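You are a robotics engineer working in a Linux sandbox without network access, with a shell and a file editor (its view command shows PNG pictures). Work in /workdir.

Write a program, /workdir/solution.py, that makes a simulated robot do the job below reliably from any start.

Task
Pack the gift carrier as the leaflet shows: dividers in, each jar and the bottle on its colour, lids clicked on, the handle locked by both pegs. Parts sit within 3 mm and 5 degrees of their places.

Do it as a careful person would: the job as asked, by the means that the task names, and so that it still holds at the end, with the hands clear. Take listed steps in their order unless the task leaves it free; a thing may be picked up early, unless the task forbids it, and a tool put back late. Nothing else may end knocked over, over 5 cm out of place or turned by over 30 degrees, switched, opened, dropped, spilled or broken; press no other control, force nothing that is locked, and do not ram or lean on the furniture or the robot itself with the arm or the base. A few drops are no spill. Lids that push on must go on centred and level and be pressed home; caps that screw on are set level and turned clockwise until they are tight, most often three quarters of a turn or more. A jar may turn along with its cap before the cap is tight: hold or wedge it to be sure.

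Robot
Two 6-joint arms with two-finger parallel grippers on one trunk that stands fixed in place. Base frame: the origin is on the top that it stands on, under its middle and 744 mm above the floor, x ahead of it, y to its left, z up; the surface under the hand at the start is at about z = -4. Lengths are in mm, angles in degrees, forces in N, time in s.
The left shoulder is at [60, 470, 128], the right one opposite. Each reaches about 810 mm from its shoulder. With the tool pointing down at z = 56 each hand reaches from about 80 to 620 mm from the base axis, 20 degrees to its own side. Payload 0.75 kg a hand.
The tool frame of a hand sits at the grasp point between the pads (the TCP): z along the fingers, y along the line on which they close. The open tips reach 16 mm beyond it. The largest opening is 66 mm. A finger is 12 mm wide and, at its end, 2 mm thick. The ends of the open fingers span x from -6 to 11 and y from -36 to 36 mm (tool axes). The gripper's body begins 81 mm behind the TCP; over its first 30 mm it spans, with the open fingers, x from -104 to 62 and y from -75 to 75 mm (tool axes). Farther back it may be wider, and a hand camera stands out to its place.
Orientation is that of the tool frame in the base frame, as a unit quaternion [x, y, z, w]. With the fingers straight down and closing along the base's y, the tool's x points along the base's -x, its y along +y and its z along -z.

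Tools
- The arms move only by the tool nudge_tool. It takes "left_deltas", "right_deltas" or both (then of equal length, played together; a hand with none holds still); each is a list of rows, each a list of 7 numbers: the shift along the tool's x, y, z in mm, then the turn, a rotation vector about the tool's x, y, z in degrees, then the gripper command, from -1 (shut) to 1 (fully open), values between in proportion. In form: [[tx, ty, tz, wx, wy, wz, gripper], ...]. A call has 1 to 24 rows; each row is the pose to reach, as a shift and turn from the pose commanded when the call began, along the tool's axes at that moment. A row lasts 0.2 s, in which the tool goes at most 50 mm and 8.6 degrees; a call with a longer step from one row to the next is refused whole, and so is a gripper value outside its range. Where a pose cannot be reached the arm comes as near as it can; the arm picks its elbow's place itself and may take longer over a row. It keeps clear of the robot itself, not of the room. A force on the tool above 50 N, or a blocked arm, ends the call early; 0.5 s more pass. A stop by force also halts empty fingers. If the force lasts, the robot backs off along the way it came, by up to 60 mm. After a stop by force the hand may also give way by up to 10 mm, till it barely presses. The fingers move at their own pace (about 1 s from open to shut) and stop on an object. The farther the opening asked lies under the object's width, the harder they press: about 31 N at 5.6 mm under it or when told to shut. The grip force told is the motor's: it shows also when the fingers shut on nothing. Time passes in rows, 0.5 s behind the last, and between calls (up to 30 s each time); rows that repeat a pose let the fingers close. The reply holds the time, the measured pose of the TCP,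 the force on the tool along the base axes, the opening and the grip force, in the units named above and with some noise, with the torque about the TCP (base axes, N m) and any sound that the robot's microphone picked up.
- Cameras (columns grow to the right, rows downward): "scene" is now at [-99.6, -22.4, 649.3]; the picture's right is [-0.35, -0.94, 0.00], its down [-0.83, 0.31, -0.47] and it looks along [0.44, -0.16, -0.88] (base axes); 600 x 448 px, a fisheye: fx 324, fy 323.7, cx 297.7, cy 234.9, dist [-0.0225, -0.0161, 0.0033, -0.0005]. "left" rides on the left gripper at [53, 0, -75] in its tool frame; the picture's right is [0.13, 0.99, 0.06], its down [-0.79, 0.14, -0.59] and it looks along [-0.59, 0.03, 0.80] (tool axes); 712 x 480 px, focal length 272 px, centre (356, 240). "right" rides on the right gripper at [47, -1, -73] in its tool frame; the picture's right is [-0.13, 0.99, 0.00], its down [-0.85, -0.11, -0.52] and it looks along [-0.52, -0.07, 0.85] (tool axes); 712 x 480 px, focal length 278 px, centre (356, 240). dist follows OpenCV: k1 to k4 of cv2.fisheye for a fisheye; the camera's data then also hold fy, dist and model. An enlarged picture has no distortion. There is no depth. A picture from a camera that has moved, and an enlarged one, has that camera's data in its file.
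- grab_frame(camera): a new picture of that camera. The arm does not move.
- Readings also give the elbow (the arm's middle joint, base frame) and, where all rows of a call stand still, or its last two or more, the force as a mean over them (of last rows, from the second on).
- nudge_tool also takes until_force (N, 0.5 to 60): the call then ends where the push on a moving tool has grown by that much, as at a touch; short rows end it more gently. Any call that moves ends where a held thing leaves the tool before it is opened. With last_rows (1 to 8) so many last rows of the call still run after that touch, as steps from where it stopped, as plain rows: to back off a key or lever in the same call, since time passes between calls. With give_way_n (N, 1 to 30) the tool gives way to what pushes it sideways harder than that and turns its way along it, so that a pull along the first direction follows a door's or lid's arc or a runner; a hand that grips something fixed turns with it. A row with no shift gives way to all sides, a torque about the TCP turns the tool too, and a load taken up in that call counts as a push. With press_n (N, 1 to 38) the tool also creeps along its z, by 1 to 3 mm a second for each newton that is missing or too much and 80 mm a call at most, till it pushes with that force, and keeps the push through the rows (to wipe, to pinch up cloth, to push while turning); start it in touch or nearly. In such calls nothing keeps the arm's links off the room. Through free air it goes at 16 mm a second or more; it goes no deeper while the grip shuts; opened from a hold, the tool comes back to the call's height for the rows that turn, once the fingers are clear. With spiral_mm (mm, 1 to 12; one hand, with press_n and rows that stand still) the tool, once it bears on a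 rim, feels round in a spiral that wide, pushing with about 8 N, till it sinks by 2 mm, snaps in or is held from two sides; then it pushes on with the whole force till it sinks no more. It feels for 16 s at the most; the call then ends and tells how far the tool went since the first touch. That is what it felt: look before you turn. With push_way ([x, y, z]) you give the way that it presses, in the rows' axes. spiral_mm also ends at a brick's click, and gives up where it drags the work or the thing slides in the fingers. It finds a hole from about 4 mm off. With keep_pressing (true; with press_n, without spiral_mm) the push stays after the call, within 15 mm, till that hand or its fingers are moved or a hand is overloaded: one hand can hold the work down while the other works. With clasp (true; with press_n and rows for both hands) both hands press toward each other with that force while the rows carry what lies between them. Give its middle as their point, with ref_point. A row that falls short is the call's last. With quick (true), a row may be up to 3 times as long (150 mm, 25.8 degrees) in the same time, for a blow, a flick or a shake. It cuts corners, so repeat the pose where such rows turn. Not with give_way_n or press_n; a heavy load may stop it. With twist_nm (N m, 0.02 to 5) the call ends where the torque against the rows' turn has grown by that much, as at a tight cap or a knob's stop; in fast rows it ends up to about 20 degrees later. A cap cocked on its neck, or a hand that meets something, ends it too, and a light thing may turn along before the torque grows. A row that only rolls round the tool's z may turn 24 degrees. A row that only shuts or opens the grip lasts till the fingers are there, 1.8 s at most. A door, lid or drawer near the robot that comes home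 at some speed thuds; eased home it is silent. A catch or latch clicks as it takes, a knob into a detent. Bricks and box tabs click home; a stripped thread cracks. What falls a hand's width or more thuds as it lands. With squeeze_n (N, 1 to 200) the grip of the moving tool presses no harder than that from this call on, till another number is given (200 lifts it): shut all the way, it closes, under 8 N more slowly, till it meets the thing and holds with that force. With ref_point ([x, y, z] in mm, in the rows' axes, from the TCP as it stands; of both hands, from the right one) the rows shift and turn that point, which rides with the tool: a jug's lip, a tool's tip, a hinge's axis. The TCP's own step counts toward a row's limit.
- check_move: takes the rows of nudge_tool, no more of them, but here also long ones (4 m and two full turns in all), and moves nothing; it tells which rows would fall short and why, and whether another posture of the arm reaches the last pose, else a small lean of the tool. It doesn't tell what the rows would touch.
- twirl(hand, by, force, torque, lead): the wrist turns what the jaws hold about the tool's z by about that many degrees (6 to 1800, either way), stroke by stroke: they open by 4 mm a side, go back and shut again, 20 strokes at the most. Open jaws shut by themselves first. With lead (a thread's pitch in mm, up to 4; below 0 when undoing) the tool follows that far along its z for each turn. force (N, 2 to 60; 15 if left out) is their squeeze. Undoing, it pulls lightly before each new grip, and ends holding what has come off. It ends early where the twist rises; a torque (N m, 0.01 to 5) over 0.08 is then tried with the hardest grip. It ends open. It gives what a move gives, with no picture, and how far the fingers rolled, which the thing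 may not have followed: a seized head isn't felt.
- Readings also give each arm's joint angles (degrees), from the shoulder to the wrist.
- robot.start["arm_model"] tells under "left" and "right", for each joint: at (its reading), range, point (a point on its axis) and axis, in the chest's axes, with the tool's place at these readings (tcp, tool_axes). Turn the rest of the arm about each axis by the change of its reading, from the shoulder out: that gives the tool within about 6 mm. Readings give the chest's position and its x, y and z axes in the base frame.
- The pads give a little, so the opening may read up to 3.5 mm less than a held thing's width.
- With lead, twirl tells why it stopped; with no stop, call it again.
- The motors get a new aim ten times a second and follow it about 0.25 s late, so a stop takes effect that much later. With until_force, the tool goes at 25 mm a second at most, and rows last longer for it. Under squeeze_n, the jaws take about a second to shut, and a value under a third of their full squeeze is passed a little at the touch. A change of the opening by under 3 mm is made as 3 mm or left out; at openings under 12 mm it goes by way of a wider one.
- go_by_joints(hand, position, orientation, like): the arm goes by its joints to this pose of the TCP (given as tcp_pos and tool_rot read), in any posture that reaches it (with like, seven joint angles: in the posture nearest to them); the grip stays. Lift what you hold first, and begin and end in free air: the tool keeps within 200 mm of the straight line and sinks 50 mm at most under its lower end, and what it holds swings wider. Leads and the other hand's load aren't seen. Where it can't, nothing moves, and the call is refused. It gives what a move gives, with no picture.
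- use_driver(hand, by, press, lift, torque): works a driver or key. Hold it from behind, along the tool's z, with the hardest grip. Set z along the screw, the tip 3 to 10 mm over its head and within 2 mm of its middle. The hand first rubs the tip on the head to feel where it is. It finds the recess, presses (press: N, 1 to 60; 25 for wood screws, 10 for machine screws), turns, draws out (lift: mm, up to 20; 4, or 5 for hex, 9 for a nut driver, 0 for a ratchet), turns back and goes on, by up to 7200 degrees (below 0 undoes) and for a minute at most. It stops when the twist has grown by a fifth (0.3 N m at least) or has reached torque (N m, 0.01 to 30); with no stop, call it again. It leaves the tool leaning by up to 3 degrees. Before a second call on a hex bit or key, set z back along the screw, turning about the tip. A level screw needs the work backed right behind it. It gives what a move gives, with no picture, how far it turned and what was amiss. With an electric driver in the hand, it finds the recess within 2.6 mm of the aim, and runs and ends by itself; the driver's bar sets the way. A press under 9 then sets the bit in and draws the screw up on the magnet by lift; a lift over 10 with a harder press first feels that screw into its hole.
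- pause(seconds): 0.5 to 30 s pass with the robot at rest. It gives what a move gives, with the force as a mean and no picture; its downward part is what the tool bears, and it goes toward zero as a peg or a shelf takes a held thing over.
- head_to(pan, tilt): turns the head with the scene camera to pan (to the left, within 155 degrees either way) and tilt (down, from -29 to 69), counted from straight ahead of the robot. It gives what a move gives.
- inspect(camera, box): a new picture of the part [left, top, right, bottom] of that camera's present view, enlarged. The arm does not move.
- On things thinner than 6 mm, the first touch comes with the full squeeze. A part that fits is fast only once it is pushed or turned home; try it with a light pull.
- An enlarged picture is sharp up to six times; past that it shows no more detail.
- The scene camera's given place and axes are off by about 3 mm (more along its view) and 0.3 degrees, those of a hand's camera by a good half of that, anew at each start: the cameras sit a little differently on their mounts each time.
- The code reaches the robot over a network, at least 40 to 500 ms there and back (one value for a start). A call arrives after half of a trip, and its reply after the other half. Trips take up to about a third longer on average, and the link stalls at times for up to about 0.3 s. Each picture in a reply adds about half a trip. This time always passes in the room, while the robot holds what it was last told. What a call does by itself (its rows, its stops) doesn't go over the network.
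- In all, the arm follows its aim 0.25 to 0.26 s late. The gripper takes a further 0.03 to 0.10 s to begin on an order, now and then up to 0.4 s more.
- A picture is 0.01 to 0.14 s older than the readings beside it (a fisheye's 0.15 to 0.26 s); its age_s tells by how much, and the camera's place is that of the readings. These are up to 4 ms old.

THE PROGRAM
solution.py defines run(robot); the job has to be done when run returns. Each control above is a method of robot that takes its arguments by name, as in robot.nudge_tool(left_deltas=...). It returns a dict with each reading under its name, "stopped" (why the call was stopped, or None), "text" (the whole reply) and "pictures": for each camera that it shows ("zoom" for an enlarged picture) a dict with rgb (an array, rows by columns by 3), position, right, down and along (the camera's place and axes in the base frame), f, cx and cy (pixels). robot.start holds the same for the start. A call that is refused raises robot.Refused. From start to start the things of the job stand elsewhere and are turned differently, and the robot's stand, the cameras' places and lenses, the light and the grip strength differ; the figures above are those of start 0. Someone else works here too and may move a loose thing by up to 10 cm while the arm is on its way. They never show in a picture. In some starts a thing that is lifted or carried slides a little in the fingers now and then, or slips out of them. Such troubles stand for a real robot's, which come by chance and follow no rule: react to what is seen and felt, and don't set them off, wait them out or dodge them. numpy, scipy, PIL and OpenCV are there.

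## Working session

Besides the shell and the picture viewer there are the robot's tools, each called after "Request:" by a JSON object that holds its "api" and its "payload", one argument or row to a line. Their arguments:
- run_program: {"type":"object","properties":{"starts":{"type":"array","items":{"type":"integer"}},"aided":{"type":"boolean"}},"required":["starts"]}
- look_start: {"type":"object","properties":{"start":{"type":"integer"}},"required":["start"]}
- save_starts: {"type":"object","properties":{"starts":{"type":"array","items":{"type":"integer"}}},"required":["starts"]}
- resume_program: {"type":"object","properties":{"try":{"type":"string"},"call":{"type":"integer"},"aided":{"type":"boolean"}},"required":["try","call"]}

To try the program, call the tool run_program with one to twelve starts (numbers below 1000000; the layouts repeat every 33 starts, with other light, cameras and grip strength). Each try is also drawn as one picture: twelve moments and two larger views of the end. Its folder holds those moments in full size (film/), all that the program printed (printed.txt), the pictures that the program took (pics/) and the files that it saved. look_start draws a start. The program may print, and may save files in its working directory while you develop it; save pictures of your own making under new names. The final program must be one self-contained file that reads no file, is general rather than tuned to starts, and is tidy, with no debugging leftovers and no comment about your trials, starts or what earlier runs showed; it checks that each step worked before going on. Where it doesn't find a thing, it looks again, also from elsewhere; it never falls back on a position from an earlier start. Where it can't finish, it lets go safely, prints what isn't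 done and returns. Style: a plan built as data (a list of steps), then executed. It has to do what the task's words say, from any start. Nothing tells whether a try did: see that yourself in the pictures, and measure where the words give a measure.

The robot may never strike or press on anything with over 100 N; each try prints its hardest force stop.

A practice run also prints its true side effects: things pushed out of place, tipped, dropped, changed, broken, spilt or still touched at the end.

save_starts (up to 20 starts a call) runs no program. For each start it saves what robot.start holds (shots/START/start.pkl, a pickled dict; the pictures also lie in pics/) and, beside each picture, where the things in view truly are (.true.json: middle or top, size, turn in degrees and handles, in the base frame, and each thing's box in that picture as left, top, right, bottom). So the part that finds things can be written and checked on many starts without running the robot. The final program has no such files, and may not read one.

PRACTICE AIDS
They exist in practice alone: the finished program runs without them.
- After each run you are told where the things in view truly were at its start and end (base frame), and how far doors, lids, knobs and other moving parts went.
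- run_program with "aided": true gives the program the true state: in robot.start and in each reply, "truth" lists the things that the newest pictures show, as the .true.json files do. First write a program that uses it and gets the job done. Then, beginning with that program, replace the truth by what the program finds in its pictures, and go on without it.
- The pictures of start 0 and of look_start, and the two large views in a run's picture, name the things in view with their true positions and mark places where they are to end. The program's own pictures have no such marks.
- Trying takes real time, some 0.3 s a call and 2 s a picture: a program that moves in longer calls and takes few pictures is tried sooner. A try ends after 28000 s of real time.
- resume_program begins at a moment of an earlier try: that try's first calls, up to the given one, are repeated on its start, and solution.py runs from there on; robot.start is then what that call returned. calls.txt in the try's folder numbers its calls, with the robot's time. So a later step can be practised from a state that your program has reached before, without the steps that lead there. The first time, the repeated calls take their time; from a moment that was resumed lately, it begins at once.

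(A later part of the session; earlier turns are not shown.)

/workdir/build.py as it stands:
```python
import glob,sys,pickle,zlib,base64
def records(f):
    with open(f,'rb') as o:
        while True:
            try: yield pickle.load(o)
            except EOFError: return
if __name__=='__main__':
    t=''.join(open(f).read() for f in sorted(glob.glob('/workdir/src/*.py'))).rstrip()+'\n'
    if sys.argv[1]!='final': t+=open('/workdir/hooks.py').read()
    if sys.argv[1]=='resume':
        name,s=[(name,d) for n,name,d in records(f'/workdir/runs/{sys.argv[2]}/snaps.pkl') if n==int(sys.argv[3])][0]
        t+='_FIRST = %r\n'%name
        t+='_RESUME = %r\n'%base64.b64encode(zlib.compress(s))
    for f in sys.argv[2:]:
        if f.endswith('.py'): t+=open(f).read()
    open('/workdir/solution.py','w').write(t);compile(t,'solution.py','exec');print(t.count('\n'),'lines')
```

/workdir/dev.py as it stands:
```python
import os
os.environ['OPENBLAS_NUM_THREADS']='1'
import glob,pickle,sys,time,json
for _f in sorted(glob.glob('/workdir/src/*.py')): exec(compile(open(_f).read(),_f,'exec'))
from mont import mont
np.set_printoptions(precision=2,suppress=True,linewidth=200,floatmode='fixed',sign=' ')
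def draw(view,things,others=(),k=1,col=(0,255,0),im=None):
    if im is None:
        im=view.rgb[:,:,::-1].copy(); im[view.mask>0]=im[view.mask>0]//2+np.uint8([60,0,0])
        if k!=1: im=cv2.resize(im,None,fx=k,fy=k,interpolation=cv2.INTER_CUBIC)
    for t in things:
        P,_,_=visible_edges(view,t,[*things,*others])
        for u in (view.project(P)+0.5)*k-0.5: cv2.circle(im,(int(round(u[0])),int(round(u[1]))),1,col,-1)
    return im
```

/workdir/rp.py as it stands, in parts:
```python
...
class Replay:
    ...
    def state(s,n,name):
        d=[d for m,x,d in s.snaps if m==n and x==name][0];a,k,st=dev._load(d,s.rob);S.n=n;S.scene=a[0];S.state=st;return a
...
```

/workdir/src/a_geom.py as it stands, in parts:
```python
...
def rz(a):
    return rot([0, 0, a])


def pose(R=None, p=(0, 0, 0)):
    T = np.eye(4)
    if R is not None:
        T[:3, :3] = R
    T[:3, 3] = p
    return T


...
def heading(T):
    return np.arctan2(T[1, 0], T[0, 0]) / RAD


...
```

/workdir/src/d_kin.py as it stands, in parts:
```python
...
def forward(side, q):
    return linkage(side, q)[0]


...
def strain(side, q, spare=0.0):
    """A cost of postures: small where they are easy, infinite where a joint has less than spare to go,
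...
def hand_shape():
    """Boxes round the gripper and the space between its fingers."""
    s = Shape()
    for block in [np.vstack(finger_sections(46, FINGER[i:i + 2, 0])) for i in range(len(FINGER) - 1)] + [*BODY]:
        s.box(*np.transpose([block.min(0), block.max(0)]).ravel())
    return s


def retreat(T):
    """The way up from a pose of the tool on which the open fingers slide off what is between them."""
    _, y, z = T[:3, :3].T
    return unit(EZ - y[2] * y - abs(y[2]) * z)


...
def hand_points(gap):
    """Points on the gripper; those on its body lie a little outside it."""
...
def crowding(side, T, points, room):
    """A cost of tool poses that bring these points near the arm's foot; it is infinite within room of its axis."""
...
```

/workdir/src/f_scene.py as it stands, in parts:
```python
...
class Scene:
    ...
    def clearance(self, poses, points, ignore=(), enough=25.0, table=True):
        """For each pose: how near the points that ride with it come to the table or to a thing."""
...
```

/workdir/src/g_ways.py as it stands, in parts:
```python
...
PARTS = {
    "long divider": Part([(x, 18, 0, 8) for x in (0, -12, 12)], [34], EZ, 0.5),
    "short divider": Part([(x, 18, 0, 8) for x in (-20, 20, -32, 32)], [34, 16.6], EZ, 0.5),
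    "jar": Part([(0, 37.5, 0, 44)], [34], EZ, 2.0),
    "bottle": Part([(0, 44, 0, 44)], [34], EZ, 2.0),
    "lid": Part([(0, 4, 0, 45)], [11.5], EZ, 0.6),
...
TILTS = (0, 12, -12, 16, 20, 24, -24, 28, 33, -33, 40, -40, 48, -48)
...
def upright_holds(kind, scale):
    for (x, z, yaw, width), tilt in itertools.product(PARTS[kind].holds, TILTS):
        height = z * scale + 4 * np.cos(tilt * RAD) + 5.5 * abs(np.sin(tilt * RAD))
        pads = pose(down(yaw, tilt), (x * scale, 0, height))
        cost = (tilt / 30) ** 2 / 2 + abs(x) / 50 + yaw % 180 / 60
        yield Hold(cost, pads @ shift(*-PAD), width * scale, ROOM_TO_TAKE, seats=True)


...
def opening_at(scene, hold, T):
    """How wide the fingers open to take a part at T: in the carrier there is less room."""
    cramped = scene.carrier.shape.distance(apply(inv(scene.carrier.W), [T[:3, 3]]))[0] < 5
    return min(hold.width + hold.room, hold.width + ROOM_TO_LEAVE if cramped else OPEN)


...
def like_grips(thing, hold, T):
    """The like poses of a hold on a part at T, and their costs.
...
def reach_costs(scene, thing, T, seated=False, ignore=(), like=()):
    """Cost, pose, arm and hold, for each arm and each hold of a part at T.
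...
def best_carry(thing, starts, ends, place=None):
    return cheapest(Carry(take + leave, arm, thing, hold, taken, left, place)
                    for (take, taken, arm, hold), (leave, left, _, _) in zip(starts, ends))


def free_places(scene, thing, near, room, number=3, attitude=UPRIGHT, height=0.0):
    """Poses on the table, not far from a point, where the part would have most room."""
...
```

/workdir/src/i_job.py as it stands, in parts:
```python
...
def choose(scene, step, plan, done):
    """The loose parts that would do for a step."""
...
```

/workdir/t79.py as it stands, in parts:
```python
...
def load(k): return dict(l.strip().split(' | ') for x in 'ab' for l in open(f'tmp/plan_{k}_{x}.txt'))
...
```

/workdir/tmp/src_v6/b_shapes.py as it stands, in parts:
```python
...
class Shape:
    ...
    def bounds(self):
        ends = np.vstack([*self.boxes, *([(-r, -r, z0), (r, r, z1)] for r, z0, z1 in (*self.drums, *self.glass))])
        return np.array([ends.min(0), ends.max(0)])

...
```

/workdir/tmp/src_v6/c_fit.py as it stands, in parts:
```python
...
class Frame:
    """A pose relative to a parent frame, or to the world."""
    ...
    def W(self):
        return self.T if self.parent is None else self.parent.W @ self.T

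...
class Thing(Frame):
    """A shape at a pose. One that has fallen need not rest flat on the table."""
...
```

```bash
cd /workdir && cat > t80.py <<'EOF'
from rp import *
import time
r=Replay(sys.argv[1]);scene,step,plan,done=r.state(int(sys.argv[2]),'perform')
for a in scene.arms: a.hand=Thing('hand',hand_shape(),np.eye(4),a.tool)
seat=Frame(step.seat, done[step.on] if step.on else scene.carrier)
print('carrier',scene.carrier.W[:3,3].round(),heading(scene.carrier.W),'seat',seat.W[:3,3].round())
for t in scene.things:
    if t.parent is None: print(t.kind,t.W[:3,3].round(),round(heading(t.W)),t.shape.bounds().round().tolist())
for t in choose(scene,step,plan,done):
    starts, ends = reach_costs(scene, t, t.W), reach_costs(scene, t, seat.W, True)
    for s,e in zip(starts,ends):
        if np.isfinite(s[0]) or np.isfinite(e[0]):
            h=s[3];print(s[2].side,round(h.width),np.round(h.T[:3,2],2),round(s[0],1),round(e[0],1))
    t0=time.time()
    for place in free_places(scene,t,(140,0),45,12):
        stop=reach_costs(scene,t,place,like=(starts,ends))
        a,b=best_carry(t,starts,stop,place).cost,best_carry(t,stop,ends).cost
        print(place[:2,3].round(),round(heading(place)),round(a,1),round(b,1),round(time.time()-t0,1))
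EOF
./py t80.py 044_start25 618
```

```text
carrier [173.00  80.00  -7.00] 97.50399957175595 seat [ 158.00  189.00   13.00]
stand [ 0.00  0.00  0.00] 0 [[-240.0, -560.0, -10.0], [150.0, 560.0, 500.0]]
carrier [173.00  80.00  -7.00] 98 [[-112.0, -61.0, 0.0], [112.0, 61.0, 41.0]]
leaflet [442.00 -29.00  -7.00] 1 [[1.0, -227.0, 0.0], [324.0, 227.0, 281.0]]
peg [-41.00 333.00  -8.00] -105 [[-18.0, -7.0, 0.0], [18.0, 7.0, 15.0]]
rack [197.00 304.00  -7.00] 78 [[-28.0, -54.0, 0.0], [28.0, 54.0, 16.0]]
left 15 [ 0.21  0.00 -0.98] inf 8.0
left 15 [-0.41  0.00 -0.91] 5.5 inf
left 15 [-0.54  0.00 -0.84] 4.5 inf
left 15 [-0.64  0.00 -0.77] 4.8 inf
left 15 [-0.41  0.00 -0.91] 14.7 inf
left 15 [-0.47  0.00 -0.88] 12.1 inf
left 15 [-0.54  0.00 -0.84] 10.6 inf
left 15 [-0.64  0.00 -0.77] 10.0 inf
[120.00 -90.00] 0 inf 12.8 0.2
[120.00 -90.00] 45 inf inf 0.3
[120.00 -90.00] 90 inf inf 0.3
[120.00 -90.00] 135 23.7 inf 0.3
[120.00 -90.00] 180 10.4 inf 0.3
[120.00 -90.00] -135 inf inf 0.4
[120.00 -90.00] -90 inf inf 0.4
[120.00 -90.00] -45 inf 12.8 0.4
[240.00 -90.00] 0 inf inf 0.4
[240.00 -90.00] 45 22.5 inf 0.4
[240.00 -90.00] 90 inf inf 0.4
[240.00 -90.00] 135 inf inf 0.4
[240.00 -90.00] 180 inf inf 0.5
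[240.00 -90.00] -135 inf inf 0.5
[240.00 -90.00] -90 inf inf 0.5
[240.00 -90.00] -45 inf inf 0.5
[ 180.00 -150.00] 0 inf inf 0.5
[ 180.00 -150.00] 45 11.0 inf 0.5
[ 180.00 -150.00] 90 15.5 inf 0.5
[ 180.00 -150.00] 135 10.2 inf 0.6
[ 180.00 -150.00] 180 inf inf 0.6
[ 180.00 -150.00] -135 inf inf 0.6
[ 180.00 -150.00] -90 inf inf 0.6
[ 180.00 -150.00] -45 inf inf 0.6
[  60.00 -150.00] 0 inf inf 0.6
[  60.00 -150.00] 45 11.8 inf 0.6
[  60.00 -150.00] 90 15.3 inf 0.6
[  60.00 -150.00] 135 20.2 inf 0.6
[  60.00 -150.00] 180 inf inf 0.7
[  60.00 -150.00] -135 inf inf 0.7
[  60.00 -150.00] -90 inf 12.7 0.7
[  60.00 -150.00] -45 inf inf 0.7
[300.00 -30.00] 0 inf 13.6 0.7
[300.00 -30.00] 45 9.7 inf 0.7
[300.00 -30.00] 90 inf inf 0.7
[300.00 -30.00] 135 inf inf 0.7
[300.00 -30.00] 180 20.4 inf 0.8
[300.00 -30.00] -135 inf 12.3 0.8
[300.00 -30.00] -90 inf 12.1 0.8
[300.00 -30.00] -45 inf inf 0.8
[ 300.00   60.00] 0 10.0 inf 0.8
[ 300.00   60.00] 45 9.7 inf 0.8
[ 300.00   60.00] 90 10.4 13.1 0.8
[ 300.00   60.00] 135 inf inf 0.9
[ 300.00   60.00] 180 inf 12.7 0.9
[ 300.00   60.00] -135 inf 12.4 0.9
[ 300.00   60.00] -90 21.0 12.2 0.9
[ 300.00   60.00] -45 9.9 12.5 1.0
[ 120.00 -210.00] 0 inf inf 1.0
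[ 120.00 -210.00] 45 inf inf 1.0
[ 120.00 -210.00] 90 15.0 inf 1.0
[ 120.00 -210.00] 135 inf inf 1.0
[ 120.00 -210.00] 180 inf inf 1.0
[ 120.00 -210.00] -135 inf inf 1.0
[ 120.00 -210.00] -90 inf inf 1.0
[ 120.00 -210.00] -45 inf inf 1.0
[ 300.00 -150.00] 0 inf inf 1.0
[ 300.00 -150.00] 45 inf inf 1.0
[ 300.00 -150.00] 90 10.4 inf 1.0
[ 300.00 -150.00] 135 15.2 inf 1.0
[ 300.00 -150.00] 180 inf inf 1.0
[ 300.00 -150.00] -135 inf inf 1.0
[ 300.00 -150.00] -90 inf inf 1.0
[ 300.00 -150.00] -45 inf inf 1.1
[ 300.00  150.00] 0 9.9 inf 1.1
[ 300.00  150.00] 45 9.6 12.8 1.1
[ 300.00  150.00] 90 10.2 13.2 1.1
[ 300.00  150.00] 135 inf inf 1.1
[ 300.00  150.00] 180 inf 12.8 1.1
[ 300.00  150.00] -135 18.7 12.5 1.2
[ 300.00  150.00] -90 9.7 12.1 1.2
[ 300.00  150.00] -45 9.1 12.0 1.2
[  60.00  210.00] 0 21.3 12.6 1.2
[  60.00  210.00] 45 inf 13.0 1.3
[  60.00  210.00] 90 inf inf 1.3
[  60.00  210.00] 135 10.9 inf 1.3
[  60.00  210.00] 180 9.5 13.5 1.3
[  60.00  210.00] -135 9.2 inf 1.3
[  60.00  210.00] -90 10.4 inf 1.3
[  60.00  210.00] -45 inf inf 1.4
[ 240.00 -210.00] 0 inf inf 1.4
[ 240.00 -210.00] 45 inf inf 1.4
[ 240.00 -210.00] 90 12.2 inf 1.4
[ 240.00 -210.00] 135 inf inf 1.4
[ 240.00 -210.00] 180 inf inf 1.4
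[ 240.00 -210.00] -135 inf inf 1.4
[ 240.00 -210.00] -90 inf inf 1.4
[ 240.00 -210.00] -45 inf inf 1.4
[360.00 -90.00] 0 inf inf 1.4
[360.00 -90.00] 45 inf inf 1.4
[360.00 -90.00] 90 10.0 inf 1.4
[360.00 -90.00] 135 11.1 inf 1.5
[360.00 -90.00] 180 11.9 inf 1.5
[360.00 -90.00] -135 inf inf 1.5
[360.00 -90.00] -90 inf inf 1.5
[360.00 -90.00] -45 inf inf 1.5
```

```bash
cd /workdir && cat src/d_kin.py && cat > t81.py <<'EOF'
from rp import *
r=Replay(sys.argv[1]);scene,step,plan,done=r.state(int(sys.argv[2]),'perform')
for a in scene.arms: a.hand=Thing('hand',hand_shape(),np.eye(4),a.tool)
seat=Frame(step.seat, done[step.on] if step.on else scene.carrier)
t=choose(scene,step,plan,done)[0];T=seat.W;part=PARTS[t.kind]
for arm in scene.arms:
  for (h,tilt),hold in zip(itertools.product(part.holds,TILTS),upright_holds(t.kind,scene.scale)):
    grips,cost=like_grips(t,hold,T)
    up = np.array([[retreat(grip)] for grip in T @ grips])
    back = T[:3, :3] @ part.out * (part.mouths[0] + 12)
    poses = np.repeat((T @ grips)[:, None], 9, axis=1)
    poses[..., :3, 3] += back * np.c_[[0, 1, 2, 3, 3, 3, 3, 3, 3]] / 3 + up * np.c_[[0, 0, 0, 0, 14, 30, 55, 80, 110]]
    joints = arm.joints(poses[:, [0, 3, 5]])
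    points=hand_points(opening_at(scene, hold, T))
    cl=scene.clearance(poses[0], points, [t, *(a.tool for a in scene.arms)])
    as_read = np.array([forward(arm.side, q) for q in joints[0]])
    if h[2] in (0,180): print(arm.side,h[2],tilt,'strain',strain(arm.side,joints,6)[0].round(1),'crowd',crowding(arm.side,as_read,points,104).round(1),'clear',cl.min().round(1),joints[0,0].round())
EOF
./py t81.py 044_start25 618
```

```text
# ---------------------------------------------------------------- the arms' kinematics

SIDES = {"left": 1, "right": -1}
UPPER, CRANK, FORE, HAND = 300.0, 60.0, 300.0, 199.7


def shoulder(side):
    return np.array([60.0, 470.0 * SIDES[side], 128.0])


def linkage(side, q):
    """Tool pose, and a point on each joint's axis and its direction."""
    waist = rz(q[0])
    upper = waist @ ry(q[1])
    fore = upper @ ry(q[2]) @ rz(q[3])
    hand = fore @ ry(q[4]) @ rz(q[5])
    base = shoulder(side)
    elbow = base + upper @ [CRANK, 0, UPPER]
    wrist = elbow + FORE * fore[:, 2]
    return (pose(hand, wrist + HAND * hand[:, 2]), np.array([base, base, elbow, wrist, wrist, wrist]),
            np.array([EZ, waist[:, 1], waist[:, 1], fore[:, 2], fore[:, 1], hand[:, 2]]))


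def forward(side, q):
    return linkage(side, q)[0]


def inverse(side, T):
    """Joint angles, elbow up, for one tool pose or many."""
    w = T[..., :3, 3] - HAND * T[..., :3, 2] - shoulder(side)
    a, d, bend = np.hypot(CRANK, UPPER), norm(w, axis=-1), np.arctan2(CRANK, UPPER)
    q0 = np.arctan2(w[..., 1], w[..., 0])
    q1 = (np.arctan2(np.hypot(w[..., 0], w[..., 1]), w[..., 2]) - bend
          - np.arccos(np.clip((a * a + d * d - FORE ** 2) / (2 * a * d), -1, 1)))
    q2 = np.pi + bend - np.arccos(np.clip((a * a + FORE ** 2 - d * d) / (2 * a * FORE), -1, 1))
    y = np.stack([-np.sin(q0), np.cos(q0), 0 * q0], -1)
    z = np.stack([np.cos(q0) * np.sin(q1 + q2), np.sin(q0) * np.sin(q1 + q2), np.cos(q1 + q2)], -1)
    M = np.stack([np.cross(y, z), y, z], -2) @ T[..., :3, :3]
    return np.stack([q0, q1, q2, np.arctan2(M[..., 1, 2], M[..., 0, 2]),
                     np.arccos(np.clip(M[..., 2, 2], -1, 1)), np.arctan2(M[..., 2, 1], -M[..., 2, 0])], -1) / RAD


def jacobian(side, q):
    """Shift and turn of the tool, along the base's axes, for one degree of each joint."""
    T, points, axes = linkage(side, q)
    return np.vstack([np.cross(axes, T[:3, 3] - points).T * RAD, axes.T])


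def gravity(side, q):
    """Rough torque of the arm's own weight on each joint (N m)."""
    _, points, axes = linkage(side, q)
    torque = np.zeros(6)
    for weight, centre, joints in ((8, (points[1] + points[2]) / 2, 2), (7, (points[2] + points[3]) / 2, 3),
                                   (9, points[3] + 80 * axes[5], 6)):
        torque[:joints] += 1e-3 * weight * (np.cross(EZ, centre - points) * axes).sum(1)[:joints]
    return torque


def strain(side, q, spare=0.0):
    """A cost of postures: small where they are easy, infinite where a joint has less than spare to go,
    or where the left upper arm leans back too far toward the wall beside the table."""
    waist, upper, elbow, roll, pitch, last = np.moveaxis(q, -1, 0)
    to_wall = (side == "left") * np.sin(waist * RAD) * upper
    possible = np.min([elbow - 23, 170 - elbow, 72 - abs(upper), 82 - abs(roll), pitch - 13, 124 - pitch,
                       170 - abs(last), 165 - abs(waist), 10 * (16.5 - to_wall)], axis=0) > spare
    cost = ((np.maximum(60 - elbow, 0) / 22) ** 2 + (np.maximum(35 - pitch, 0) / 15) ** 2
            + (roll / 60) ** 2 + (last / 150) ** 2)
    return np.where(possible, cost, np.inf)


def down(yaw=0.0, tilt=0.0):
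    """The tool pointing down and, by tilt, toward the direction yaw."""
    return rz(yaw) @ ry(180 - tilt)


# The gripper along the tool's axes. A finger is given by sections: z, then its span in x and in y.
PAD = np.array([3.0, 0.0, 12.0])
FINGER = np.array([(16, -2.5, 8.5, 0, 2.5), (0, -8, 13, 0, 9), (-20, -15, 19, 1, 17.5),
                   (-40, -22, 30, 4, 30), (-52, -25, 32, 4, 35), (-66, -25, 32, 4, 35)])
BODY = np.array([((-22, -75, -101), (33, 75, -72)), ((20, -14, -98), (66, 14, -66)),
                 ((-116, -24, -140), (-38, 24, -92)), ((-40, -26, -225), (26, 26, -84))])
OUTLINE = np.vstack([patch(*np.linspace(*box, 3).T) for box in BODY] + [patch([0], (-36, 36), (16, -40))])


def finger_sections(gap, levels):
    x0, x1, y0, y1 = (np.interp(-np.array(levels), -FINGER[:, 0], column) for column in FINGER.T[1:])
    ring = [(x, y + gap / 2, levels) for x in (x0, (x0 + x1) / 2, x1) for y in (y0, y1)]
    points = np.transpose(ring, (0, 2, 1)).reshape(-1, 3)
    return [points, points * (1, -1, 1)]


def hand_blocks(gap):
    """The corners of convex blocks that make up the gripper."""
    return finger_sections(gap, FINGER[:, 0]) + [patch(*box.T) for box in BODY]


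def hand_shape():
    """Boxes round the gripper and the space between its fingers."""
    s = Shape()
    for block in [np.vstack(finger_sections(46, FINGER[i:i + 2, 0])) for i in range(len(FINGER) - 1)] + [*BODY]:
        s.box(*np.transpose([block.min(0), block.max(0)]).ravel())
    return s


def retreat(T):
    """The way up from a pose of the tool on which the open fingers slide off what is between them."""
    _, y, z = T[:3, :3].T
    return unit(EZ - y[2] * y - abs(y[2]) * z)


@functools.lru_cache(200)
def hand_points(gap):
    """Points on the gripper; those on its body lie a little outside it."""
    points = finger_sections(gap, np.array([16, 10, 3, -5, -14, -25, -38, -52, -66.0]))
    for low, high in BODY[:3] + [[-3], [3]]:
        xs, ys, zs = (np.linspace(a, b, int((b - a) / 18) + 2) for a, b in zip(low, high))
        points += [patch(xs, ys, zs[-1:]), patch(xs[[0, -1]], ys, zs[:-1]), patch(xs[1:-1], ys[[0, -1]], zs[:-1])]
    return np.vstack(points + [patch((-45, 0, 45), (-35, 0, 35), (-135, -170, -205, -240))])


def crowding(side, T, points, room):
    """A cost of tool poses that bring these points near the arm's foot; it is infinite within room of its axis."""
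    at = points @ T[..., :3, :3].swapaxes(-1, -2) + T[..., None, :3, 3] - shoulder(side)
    at[..., 2] = np.maximum(at[..., 2] + 40, 0)
    gap = norm(at, axis=-1).min(-1)
    return np.where(gap > room, (np.maximum(140 - gap, 0) / 7) ** 2, np.inf)


left 0 0 strain [ 0.00  0.00  0.00] crowd [ 0.00  0.00  0.00] clear -1.3 [-70.00   1.00 130.00   1.00  50.00  11.00]
left 0 12 strain [ 0.00  0.00  0.00] crowd [ 0.00  0.00  0.00] clear 0.9 [-68.00  -6.00 139.00  -4.00  36.00  17.00]
left 0 -12 strain [ 0.00  0.00  0.00] crowd [ 0.00  0.00  0.00] clear -4.4 [-72.00   8.00 121.00   3.00  63.00   9.00]
left 0 16 strain [ 0.10  0.10   inf] crowd [ 0.00  0.00  0.00] clear 1.7 [-67.00  -8.00 142.00  -7.00  31.00  21.00]
left 0 20 strain [ 0.40  0.40   inf] crowd [ 0.00  0.00  0.00] clear 2.2 [-66.00  -9.00 145.00 -12.00  26.00  26.00]
left 0 24 strain [ 0.90  0.80   inf] crowd [ 0.00  0.00  0.00] clear 2.1 [-65.00 -11.00 148.00 -18.00  22.00  33.00]
left 0 -24 strain [ 0.00  0.00  0.00] crowd [ 0.00  0.00  0.00] clear -7.3 [-73.00  16.00 112.00   5.00  76.00   7.00]
left 0 28 strain [  inf  1.50   inf] crowd [ 0.00  0.00  0.00] clear 2.0 [-64.00 -12.00 151.00 -29.00  17.00  44.00]
left 0 33 strain [ inf  inf  inf] crowd [ 0.00  0.90  0.00] clear 2.0 [-63.00 -13.00 154.00 -54.00  13.00  70.00]
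left 0 -33 strain [ 0.00  0.00  0.00] crowd [ 0.00  0.00  0.00] clear -14.2 [-74.00  22.00 106.00   6.00  85.00   6.00]
left 0 40 strain [ inf  inf  inf] crowd [  0.60  19.00   3.00] clear -0.1 [ -60.00  -13.00  159.00 -103.00   15.00  121.00]
left 0 -40 strain [ 0.00  0.00  0.00] crowd [ 0.00  0.00  0.00] clear -16.5 [-74.00  27.00 101.00   6.00  92.00   6.00]
left 0 48 strain [ inf  inf  inf] crowd [ inf  inf  inf] clear -19.9 [ -57.00  -10.00  164.00 -132.00   26.00  153.00]
left 0 -48 strain [ 0.00  0.00  0.00] crowd [ 0.00  0.00  0.00] clear -19.0 [-75.00  33.00  96.00   7.00  99.00   6.00]
left 180 0 strain [ inf  inf  inf] crowd [ 0.00  0.50  0.00] clear -1.7 [ -70.00    0.00  131.00    1.00   49.00 -168.00]
left 180 12 strain [ inf  inf  inf] crowd [ 0.00  0.00  0.00] clear -5.5 [ -72.00    7.00  122.00    3.00   63.00 -171.00]
left 180 -12 strain [ 1.20  1.10  1.20] crowd [  0.00  15.70   9.20] clear -0.5 [ -68.00   -6.00  140.00   -4.00   35.00 -162.00]
left 180 16 strain [ inf  inf  inf] crowd [ 0.00  0.00  0.00] clear -5.9 [ -72.00   10.00  119.00    4.00   67.00 -172.00]
left 180 20 strain [ inf  inf  inf] crowd [ 0.00  0.00  0.00] clear -3.7 [ -73.00   12.00  116.00    4.00   71.00 -172.00]
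left 180 24 strain [ inf  inf  inf] crowd [ 0.00  0.00  0.00] clear -4.5 [ -73.00   15.00  113.00    5.00   76.00 -173.00]
left 180 -24 strain [ 1.90  1.70   inf] crowd [ 13.10    inf    inf] clear -2.6 [ -65.00  -11.00  149.00  -19.00   21.00 -146.00]
left 180 28 strain [ inf  inf  inf] crowd [ 0.00  0.00  0.00] clear -5.3 [ -73.00   18.00  111.00    5.00   80.00 -173.00]
left 180 33 strain [ inf  inf  inf] crowd [ 0.00  0.00  0.00] clear -6.7 [ -74.00   21.00  107.00    6.00   85.00 -174.00]
left 180 -33 strain [ inf  inf  inf] crowd [ inf  inf  inf] clear -0.3 [ -62.00  -13.00  155.00  -58.00   13.00 -105.00]
left 180 40 strain [ inf  inf  inf] crowd [ 0.00  0.00  0.00] clear -9.5 [ -74.00   26.00  102.00    6.00   92.00 -174.00]
left 180 -40 strain [ inf  inf  inf] crowd [ inf  inf  inf] clear -6.5 [ -60.00  -12.00  160.00 -107.00   16.00  -54.00]
left 180 48 strain [ inf  inf  inf] crowd [ 0.00  0.00  0.00] clear -9.4 [ -75.00   31.00   97.00    7.00   99.00 -174.00]
left 180 -48 strain [ inf  inf  inf] crowd [ inf  inf  inf] clear -20.4 [ -56.00   -9.00  164.00 -134.00   28.00  -24.00]
right 0 0 strain [ inf  inf  inf] crowd [ 0.00  0.00  0.00] clear -1.3 [ 83.00  71.00  11.00  -4.00  98.00 165.00]
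right 0 12 strain [ inf  inf  inf] crowd [ 0.00  0.00  0.00] clear 0.9 [ 84.00  71.00  11.00  -7.00 109.00 165.00]
right 0 -12 strain [ inf  inf  inf] crowd [ 0.00  0.00  0.00] clear -4.4 [ 82.00  70.00  11.00  -1.00  87.00 164.00]
right 0 16 strain [ inf  inf  inf] crowd [ 0.00  0.00  0.00] clear 1.7 [ 84.00  72.00  11.00  -8.00 113.00 165.00]
right 0 20 strain [ inf  inf  inf] crowd [ 0.00  0.00  0.00] clear 2.2 [ 85.00  72.00  11.00  -9.00 116.00 165.00]
right 0 24 strain [ inf  inf  inf] crowd [ 0.00  0.00  0.00] clear 2.1 [ 85.00  73.00  11.00 -11.00 119.00 164.00]
right 0 -24 strain [ inf  inf  inf] crowd [ 0.00  0.00  0.00] clear -7.3 [  81.00   63.00   28.00    4.00   67.00  161.00]
right 0 28 strain [ inf  inf  inf] crowd [ 0.00  0.00  0.00] clear 2.0 [ 85.00  73.00  11.00 -12.00 123.00 164.00]
right 0 33 strain [ inf  inf  inf] crowd [ 0.00  0.00  0.00] clear 2.0 [ 85.00  74.00  11.00 -13.00 127.00 163.00]
right 0 -33 strain [ 1.30   inf   inf] crowd [ 0.00  0.00  0.00] clear -14.2 [  80.00   53.00   51.00   10.00   46.00  155.00]
right 0 40 strain [ inf  inf  inf] crowd [ 0.00  0.00  0.00] clear -0.1 [ 86.00  75.00  11.00 -16.00 132.00 162.00]
right 0 -40 strain [ 1.10  1.50  1.70] crowd [ 0.00  0.00  0.00] clear -16.5 [  79.00   49.00   61.00   18.00   34.00  146.00]
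right 0 48 strain [ inf  inf  inf] crowd [ 0.00  0.00  0.00] clear -19.9 [ 86.00  77.00  11.00 -19.00 139.00 161.00]
right 0 -48 strain [ 1.80  1.40  1.20] crowd [ 0.00  0.00  0.00] clear -19.0 [  78.00   47.00   70.00   37.00   23.00  128.00]
right 180 0 strain [ inf  inf  inf] crowd [ 0.00  0.00  0.00] clear -1.7 [ 83.00  71.00  11.00  -4.00  98.00 -15.00]
right 180 12 strain [ inf  inf  inf] crowd [ 0.00  0.00  0.00] clear -5.5 [ 82.00  70.00  11.00  -1.00  87.00 -16.00]
right 180 -12 strain [ inf  inf  inf] crowd [ 0.00  0.00  0.00] clear -0.5 [ 84.00  72.00  11.00  -7.00 109.00 -15.00]
right 180 16 strain [ inf  inf  inf] crowd [ 0.00  0.00  0.00] clear -5.9 [ 82.00  71.00  11.00   1.00  83.00 -17.00]
right 180 20 strain [ inf  inf  inf] crowd [ 0.00  0.00  0.00] clear -3.7 [ 81.00  71.00  11.00   2.00  79.00 -17.00]
right 180 24 strain [ inf  inf  inf] crowd [ 0.00  0.00  0.00] clear -4.5 [ 81.00  68.00  18.00   3.00  72.00 -18.00]
right 180 -24 strain [ inf  inf  inf] crowd [ 0.00  0.00  0.00] clear -2.6 [ 85.00  73.00  11.00 -11.00 119.00 -15.00]
right 180 28 strain [ 1.20   inf   inf] crowd [ 0.00  0.00  0.00] clear -5.3 [ 81.00  59.00  36.00   6.00  59.00 -21.00]
right 180 33 strain [ 0.40   inf   inf] crowd [ 0.00  0.00  0.00] clear -6.7 [ 80.00  54.00  48.00  10.00  48.00 -25.00]
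right 180 -33 strain [ inf  inf  inf] crowd [ 0.00  0.00  0.00] clear -0.3 [ 85.00  74.00  11.00 -13.00 127.00 -16.00]
right 180 40 strain [ 0.10  0.80  1.00] crowd [ 0.00  0.00  0.00] clear -9.5 [ 79.00  50.00  59.00  17.00  35.00 -32.00]
right 180 -40 strain [ inf  inf  inf] crowd [ 0.00  0.00  0.00] clear -6.5 [ 86.00  76.00  11.00 -15.00 132.00 -17.00]
right 180 48 strain [ 1.00  0.50  0.30] crowd [ 0.00  0.00  0.00] clear -9.4 [ 79.00  47.00  69.00  35.00  24.00 -50.00]
right 180 -48 strain [ inf  inf  inf] crowd [ 0.00  0.00  0.00] clear -20.4 [ 86.00  77.00  11.00 -18.00 138.00 -19.00]
```

```bash
cd /workdir && ls shots | wc -l && ls shots | sort -n | tr '\n' ' ' && ls shots/25 shots/25/pics && python3 - <<'EOF'
import json,glob,os
for s in sorted(map(int,os.listdir('shots'))):
    seen={}
    for f in glob.glob(f'shots/{s}/pics/*.true.json'):
        d=json.load(open(f))
        for t in (d if isinstance(d,list) else d.get('things',[])):
            seen[t['name']]=t
    k=[n for n in seen if 'carrier' in n or 'tray' in n or 'crate' in n]
    print(s,[(n,seen[n].get('middle',seen[n].get('top')),seen[n].get('turn')) for n in k][:1])
EOF
```

```text
25
0 1 2 3 4 5 6 7 8 9 10 11 12 13 14 15 16 17 18 19 33 34 35 66 68 ls: cannot access 'shots/25': No such file or directory
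ls: cannot access 'shots/25/pics': No such file or directory
```

```bash
cd /workdir && ls runs | tail -30 | tr '\n' ' '; ls runs/044_start25; cat shots/0/pics/000_scene.true.json | head -40; cat rp.py
```

```text
041_start71 041_start72 041_start73 041_start74 041_start75 042_start76 042_start77 042_start78 042_start79 042_start80 042_start81 042_start82 042_start83 042_start84 042_start85 043_start20 043_start21 043_start22 043_start23 043_start24 043_start25 043_start26 043_start27 043_start28 043_start29 044_start23 044_start25 044_start26 044_start27 045_start23 calls.txt
film
film.png
log.txt
pics
printed.txt
replies.pkl
snaps.pkl
solution.py
{"time_s": 0.0, "things": [{"name": "gift carrier", "centre": [211.0, -16.0, 17.0], "size": [233.0, 127.0, 43.0], "yaw": -93.0, "tilt": 0, "foot_top_z": [-4.0, 39.0], "box": [188, 215, 296, 296]}, {"name": "long divider", "centre": [268.0, 279.0, 16.0], "size": [177.0, 8.0, 33.0], "yaw": 70.0, "tilt": 0, "foot_top_z": [0.0, 33.0], "box": [89, 266, 155, 278]}, {"name": "short divider", "centre": [231.0, 292.0, 16.0], "size": [118.0, 8.0, 33.0], "yaw": 71.0, "tilt": 0, "foot_top_z": [0.0, 33.0], "box": [94, 281, 141, 294]}, {"name": "short divider", "centre": [195.0, 306.0, 16.0], "size": [118.0, 8.0, 33.0], "yaw": -111.0, "tilt": 0, "foot_top_z": [0.0, 33.0], "box": [91, 297, 139, 310]}, {"name": "star anise jar", "centre": [299.0, -139.0, 26.0], "size": [43.0, 43.0, 61.0], "yaw": -97.0, "tilt": 0, "foot_top_z": [-4.0, 57.0], "box": [273, 192, 292, 218]}, {"name": "cinnamon jar", "centre": [398.0, -411.0, 26.0], "size": [43.0, 43.0, 61.0], "yaw": -76.0, "tilt": 0, "foot_top_z": [-4.0, 57.0], "box": [357, 133, 377, 159]}, {"name": "clove jar", "centre": [320.0, -195.0, 26.0], "size": [43.0, 43.0, 61.0], "yaw": -51.0, "tilt": 0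, "foot_top_z": [-4.0, 57.0], "box": [293, 176, 312, 203]}, {"name": "cardamom jar", "centre": [336.0, -359.0, 26.0], "size": [43.0, 43.0, 61.0], "yaw": -23.0, "tilt": 0, "foot_top_z": [-4.0, 57.0], "box": [351, 154, 371, 181]}, {"name": "coriander jar", "centre": [343.0, -289.0, 26.0], "size": [43.0, 43.0, 61.0], "yaw": -42.0, "tilt": 0, "foot_top_z": [-4.0, 57.0], "box": [325, 159, 343, 185]}, {"name": "fish sauce bottle", "centre": [424.0, -223.0, 42.0], "size": [43.0, 43.0, 92.0], "yaw": -48.0, "tilt": 0, "foot_top_z": [-4.0, 88.0], "box": [289, 137, 306, 169]}, {"name": "carrying handle", "centre": [378.0, 134.0, 57.0], "size": [219.0, 23.0, 123.0], "yaw": -98.0, "tilt": 0, "foot_top_z": [-4.0, 119.0], "box": [110, 176, 213, 231]}, {"name": "locking peg", "centre": [133.0, 255.0, 4.0], "size": [38.0, 16.0, 16.0], "yaw": 108.0, "tilt": 0, "foot_top_z": [-4.0, 11.0], "box": [130, 319, 148, 334]}, {"name": "locking peg", "centre": [365.0, 312.0, 4.0], "size": [38.0, 16.0, 16.0], "yaw": 64.0, "tilt": 0, "foot_top_z": [-4.0, 11.0], "box": [101, 239, 114, 248]}, {"name": "jar lid", "centre": [89.0, -142.0, 3.0], "size": [44.0, 44.0, 15.0], "yaw": -64.0, "tilt": 0, "foot_top_z": [-4.0, 11.0], "box": [308, 276, 328, 299]}, {"name": "jar lid", "centre": [233.0, -222.0, 3.0], "size": [44.0, 44.0, 15.0], "yaw": 32.0, "tilt": 0, "foot_top_z": [-4.0, 11.0], "box": [316, 212, 337, 231]}, {"name": "jar lid", "centre": [220.0, -282.0, 3.0], "size": [44.0, 44.0, 15.0], "yaw": 111.0, "tilt": 0, "foot_top_z": [-4.0, 11.0], "box": [342, 209, 362, 228]}]}from dev import *
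from build import records
exec(compile(open('/workdir/hooks.py').read(),'hooks.py','exec'),sys.modules['dev'].__dict__)
from dev import *
import dev
S=dev._S;S.save=False;S.out='/dev/null'
class Diverged(Exception): pass
class Replay:
    Refused=RuntimeError
    def __init__(s,run):
        s.run=run;s.R={n:(name,k,r) for n,name,k,r in records(f'runs/{run}/replies.pkl')}
        f=f"shots/{run.split('start')[1]}/start.pkl"
        s.start=s.R[0][2] if 0 in s.R else pickle.load(open(f,'rb')) if os.path.exists(f) else None
        s.snaps=list(records(f'runs/{run}/snaps.pkl')) if os.path.exists(f'runs/{run}/snaps.pkl') else []
        ns=[n for n in s.R if n and s.R[n][2]['pictures']];fs=sorted((f for f in glob.glob(f'runs/{run}/pics/*.png') if '/000_' not in f),key=lambda f:int(f.split('/')[-1].split('_')[0]))
        if len(ns)!=len(fs): print('pics',len(ns),len(fs))
        s.files=dict(zip(ns[::-1],fs[::-1]))
        s.rob=dev._Rob(s)
    def reply(s,n):
        name,k,r=s.R[n];r=dict(r);r['pictures']={c:dict(p,n=n,rgb=cv2.imread(s.files[n])[:,:,::-1].copy()) for c,p in r['pictures'].items()};return r
    def pic(s,n): return list(s.reply(n)['pictures'].values())[0]
    def __getattr__(s,name):
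        def call(**k):
            if S.n+1 not in s.R or s.R[S.n+1][0]!=name: raise Diverged(name)
            return s.reply(S.n+1)
        return call
    def state(s,n,name):
        d=[d for m,x,d in s.snaps if m==n and x==name][0];a,k,st=dev._load(d,s.rob);S.n=n;S.scene=a[0];S.state=st;return a
    def each(s,name):
        for m,x,d in s.snaps:
            if x==name: yield m,s.state(m,name)
VIEWS=[]
dev._patch(View,'__init__',None,lambda s,*a:(VIEWS.append(s),VIEWS.__delitem__(slice(0,-12))))
def crop(view,things,k=2,pad=25,others=None,gamma=.7):
    im=draw(view,things,S.scene.things if others is None else others,k)
    uv=view.project(apply(things[0].W,things[0].shape.points));a=np.clip(uv.min(0)-pad,0,view.size-40)*k;b=np.clip(uv.max(0)+pad,40,view.size)*k
    im=im[int(a[1]):int(b[1]),int(a[0]):int(b[0])];return np.ascontiguousarray((255*(im/255)**gamma).astype(np.uint8))
def fitw(im,w=460,h=400):
    k=min(w/im.shape[1],h/im.shape[0]);return cv2.resize(im,None,fx=k,fy=k,interpolation=cv2.INTER_AREA if k<1 else cv2.INTER_CUBIC)
```

```bash
cd /workdir && python3 - <<'EOF'
import json,glob,os
for s in range(20):
    d=json.load(open(f'shots/{s}/pics/000_scene.true.json'))
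    print(s,[(t['centre'][:2],t['yaw'],t['size'][0]) for t in d['things'] if 'carrier' in t['name']],end=' | ')
EOF
cat > t82.py <<'EOF'
from rp import *
r=Replay('044_start25');scene,step,plan,done=r.state(618,'perform')
for a in scene.arms: a.hand=Thing('hand',hand_shape(),np.eye(4),a.tool);a.tried=[]
seat=Frame(step.seat, scene.carrier)
t=choose(scene,step,plan,done)[0]
scene.things=[x for x in scene.things if x.kind not in('rack',)]
z=scene.carrier.T[2,3]
for yaw in map(float,sys.argv[1:]):
    print('yaw',yaw,' columns y=-150..150 step 25; peg seat toward yaw')
    for x in range(100,330,20):
        row=[]
        for y in range(-150,151,25):
            scene.carrier.T=pose(rz(yaw),(x,y,z))
            c=sorted(e[0] for e in reach_costs(scene,t,seat.W,True) if np.isfinite(e[0]))
            row.append(f'{c[0]:3.0f}/{len(c):<2d}' if c else '  --  ')
        print(f'{x:4d}',''.join(row),flush=True)
EOF
(./py t82.py 80 > tmp/m1.txt & ./py t82.py 100 > tmp/m2.txt & ./py t82.py -90 > tmp/m3.txt; wait); echo; cat tmp/m1.txt tmp/m2.txt tmp/m3.txt; nproc
```

```text
0 [([211.0, -16.0], -93.0, 233.0)] | 1 [([297.0, 101.0], 87.0, 233.0)] | 2 [([204.0, -13.0], -90.0, 252.0)] | 3 [([219.0, 52.0], -99.0, 220.0)] | 4 [([291.0, 27.0], -92.0, 238.0)] | 5 [([271.0, 44.0], -87.0, 248.0)] | 6 [([183.0, 8.0], -97.0, 221.0)] | 7 [([261.0, -2.0], -93.0, 220.0)] | 8 [([326.0, 40.0], -96.0, 244.0)] | 9 [([273.0, 31.0], -85.0, 238.0)] | 10 [([271.0, 23.0], -94.0, 233.0)] | 11 [([286.0, 71.0], -104.0, 224.0)] | 12 [([304.0, -9.0], -89.0, 256.0)] | 13 [([264.0, 17.0], 96.0, 236.0)] | 14 [([268.0, 5.0], -97.0, 223.0)] | 15 [([282.0, 18.0], -97.0, 238.0)] | 16 [([285.0, 85.0], -93.0, 238.0)] | 17 [([256.0, -20.0], -87.0, 254.0)] | 18 [([263.0, -65.0], -97.0, 240.0)] | 19 [([205.0, -24.0], 83.0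, 253.0)] | 
yaw 80.0  columns y=-150..150 step 25; peg seat toward yaw
 100   5/7   5/7   5/7   5/7   5/6   5/5   5/5   5/7   5/4   8/1   --    --    --  
 120   5/9   5/8   5/8   5/7   5/7   5/7   5/7   5/7   5/7   5/3   --    --    --  
 140   5/9   5/9   5/9   5/8   5/7   5/7   5/7   5/7   5/7   5/7   5/7  25/1   --  
 160   5/9   5/9   5/9   5/9   5/8   5/8   5/7   5/7   5/7   5/9   5/9   6/9  12/4 
 180   5/9   5/9   5/9   5/9   5/9   5/9   5/9   5/9   5/9   5/9   5/9   5/9   7/8 
 200   5/9   5/9   5/9   5/9   5/9   5/9   5/9   5/9   5/9   5/9   5/9   5/11  5/11
 220   5/9   5/9   5/9   5/9   5/9   5/9   5/9   5/9   5/9   5/9   5/10  5/11  5/11
 240   5/9   5/9   5/9   5/9   5/9   5/9   5/9   5/9   5/9   5/9   5/11  5/11  5/11
 260   5/11  5/10  5/9   5/9   5/9   5/9   5/9   5/9   5/10  5/11  5/11  5/11  5/11
 280   5/11  5/11  5/11  5/11  5/11  5/10  5/11  5/11  5/11  5/11  5/11  5/11  5/11
 300   5/12  5/11  5/11  5/11  5/11  5/11  5/11  5/11  5/11  5/11  5/11  5/11  5/11
 320   5/11  5/11  5/11  5/11  5/11  5/11  5/11  5/11  5/11  5/11  5/11  5/11  5/11
yaw 100.0  columns y=-150..150 step 25; peg seat toward yaw
 100   --    --    --    6/1   5/4   5/4   5/4   5/4   8/1   --    --    --    --  
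 120   --    --   13/1   5/4   5/4   5/4   5/4   5/4   5/2   --    --    --    --  
 140   6/5   5/5   5/5   5/4   5/4   5/4   5/4   5/4   5/2   --    --    --    --  
 160   4/5   4/5   4/5   5/4   5/4   5/4   5/4   5/4   5/3   8/1   --    --    --  
 180   4/10  4/9   4/7   5/4   5/4   5/4   5/4   5/4   5/4   8/1   --    --    --  
 200   4/10  4/8   4/6   5/5   5/4   5/4   5/4   5/4   5/4   5/3   8/1   --    --  
 220   4/10  4/8   4/6   5/5   5/5   5/4   5/4   5/4   5/4   5/5   5/3   8/1   --  
 240   4/10  4/8   4/6   5/5   5/5   5/5   5/5   5/5   5/5   5/5   5/6   5/6   5/6 
 260   4/11  4/7   4/5   5/5   5/5   5/5   5/5   5/5   5/7   5/7   5/7   5/7   5/8 
 280   4/11  4/9   5/6   5/5   5/5   5/6   5/7   5/7   5/7   5/7   5/7   5/7   5/9 
 300   4/10  5/8   5/7   5/7   5/7   5/7   5/7   5/7   5/7   5/7   5/7   5/9   5/9 
 320   5/10  5/8   5/7   5/7   5/9   5/8   5/7   5/7   5/8   5/8   5/9   5/9   5/9 
yaw -90.0  columns y=-150..150 step 25; peg seat toward yaw
 100   --   17/1   7/4   5/4   5/4   5/4   5/4   5/4   5/4   5/4   5/4   --    --  
 120   --   13/2   6/4   5/4   5/4   5/4   5/4   5/4   5/4   5/4   5/5   5/5   5/5 
 140  21/1   9/4   5/5   5/4   5/4   5/4   5/4   5/4   5/4   5/5   4/5   4/5   4/5 
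 160  15/2   6/5   5/6   5/5   5/5   5/5   5/5   5/5   5/5   5/5   5/5   4/5   4/5 
 180  12/3   5/6   5/6   5/7   5/7   5/5   5/5   5/5   5/5   5/5   5/5   4/5   4/6 
 200   8/4   5/9   5/8   5/7   5/7   5/7   5/7   5/6   5/6   5/6   5/6   5/7   4/7 
 220   6/7   5/9   5/9   5/8   5/7   5/7   5/7   5/7   5/8   5/7   5/7   5/7   5/8 
 240   5/11  5/9   5/9   5/9   5/9   5/9   5/9   5/9   5/9   5/9   5/9   5/11  5/12
 260   5/11  5/9   5/9   5/9   5/9   5/9   5/9   5/9   5/9   5/9   5/9   5/10  5/12
 280   5/11  5/11  5/9   5/9   5/9   5/9   5/9   5/9   5/9   5/9   5/9   5/9   5/11
 300   5/11  5/11  5/11  5/9   5/9   5/9   5/9   5/9   5/9   5/9   5/9   5/9   5/11
 320   5/11  5/11  5/11  5/11  5/9   5/9   5/9   5/9   5/9   5/9   5/9   5/9   5/12
2
```

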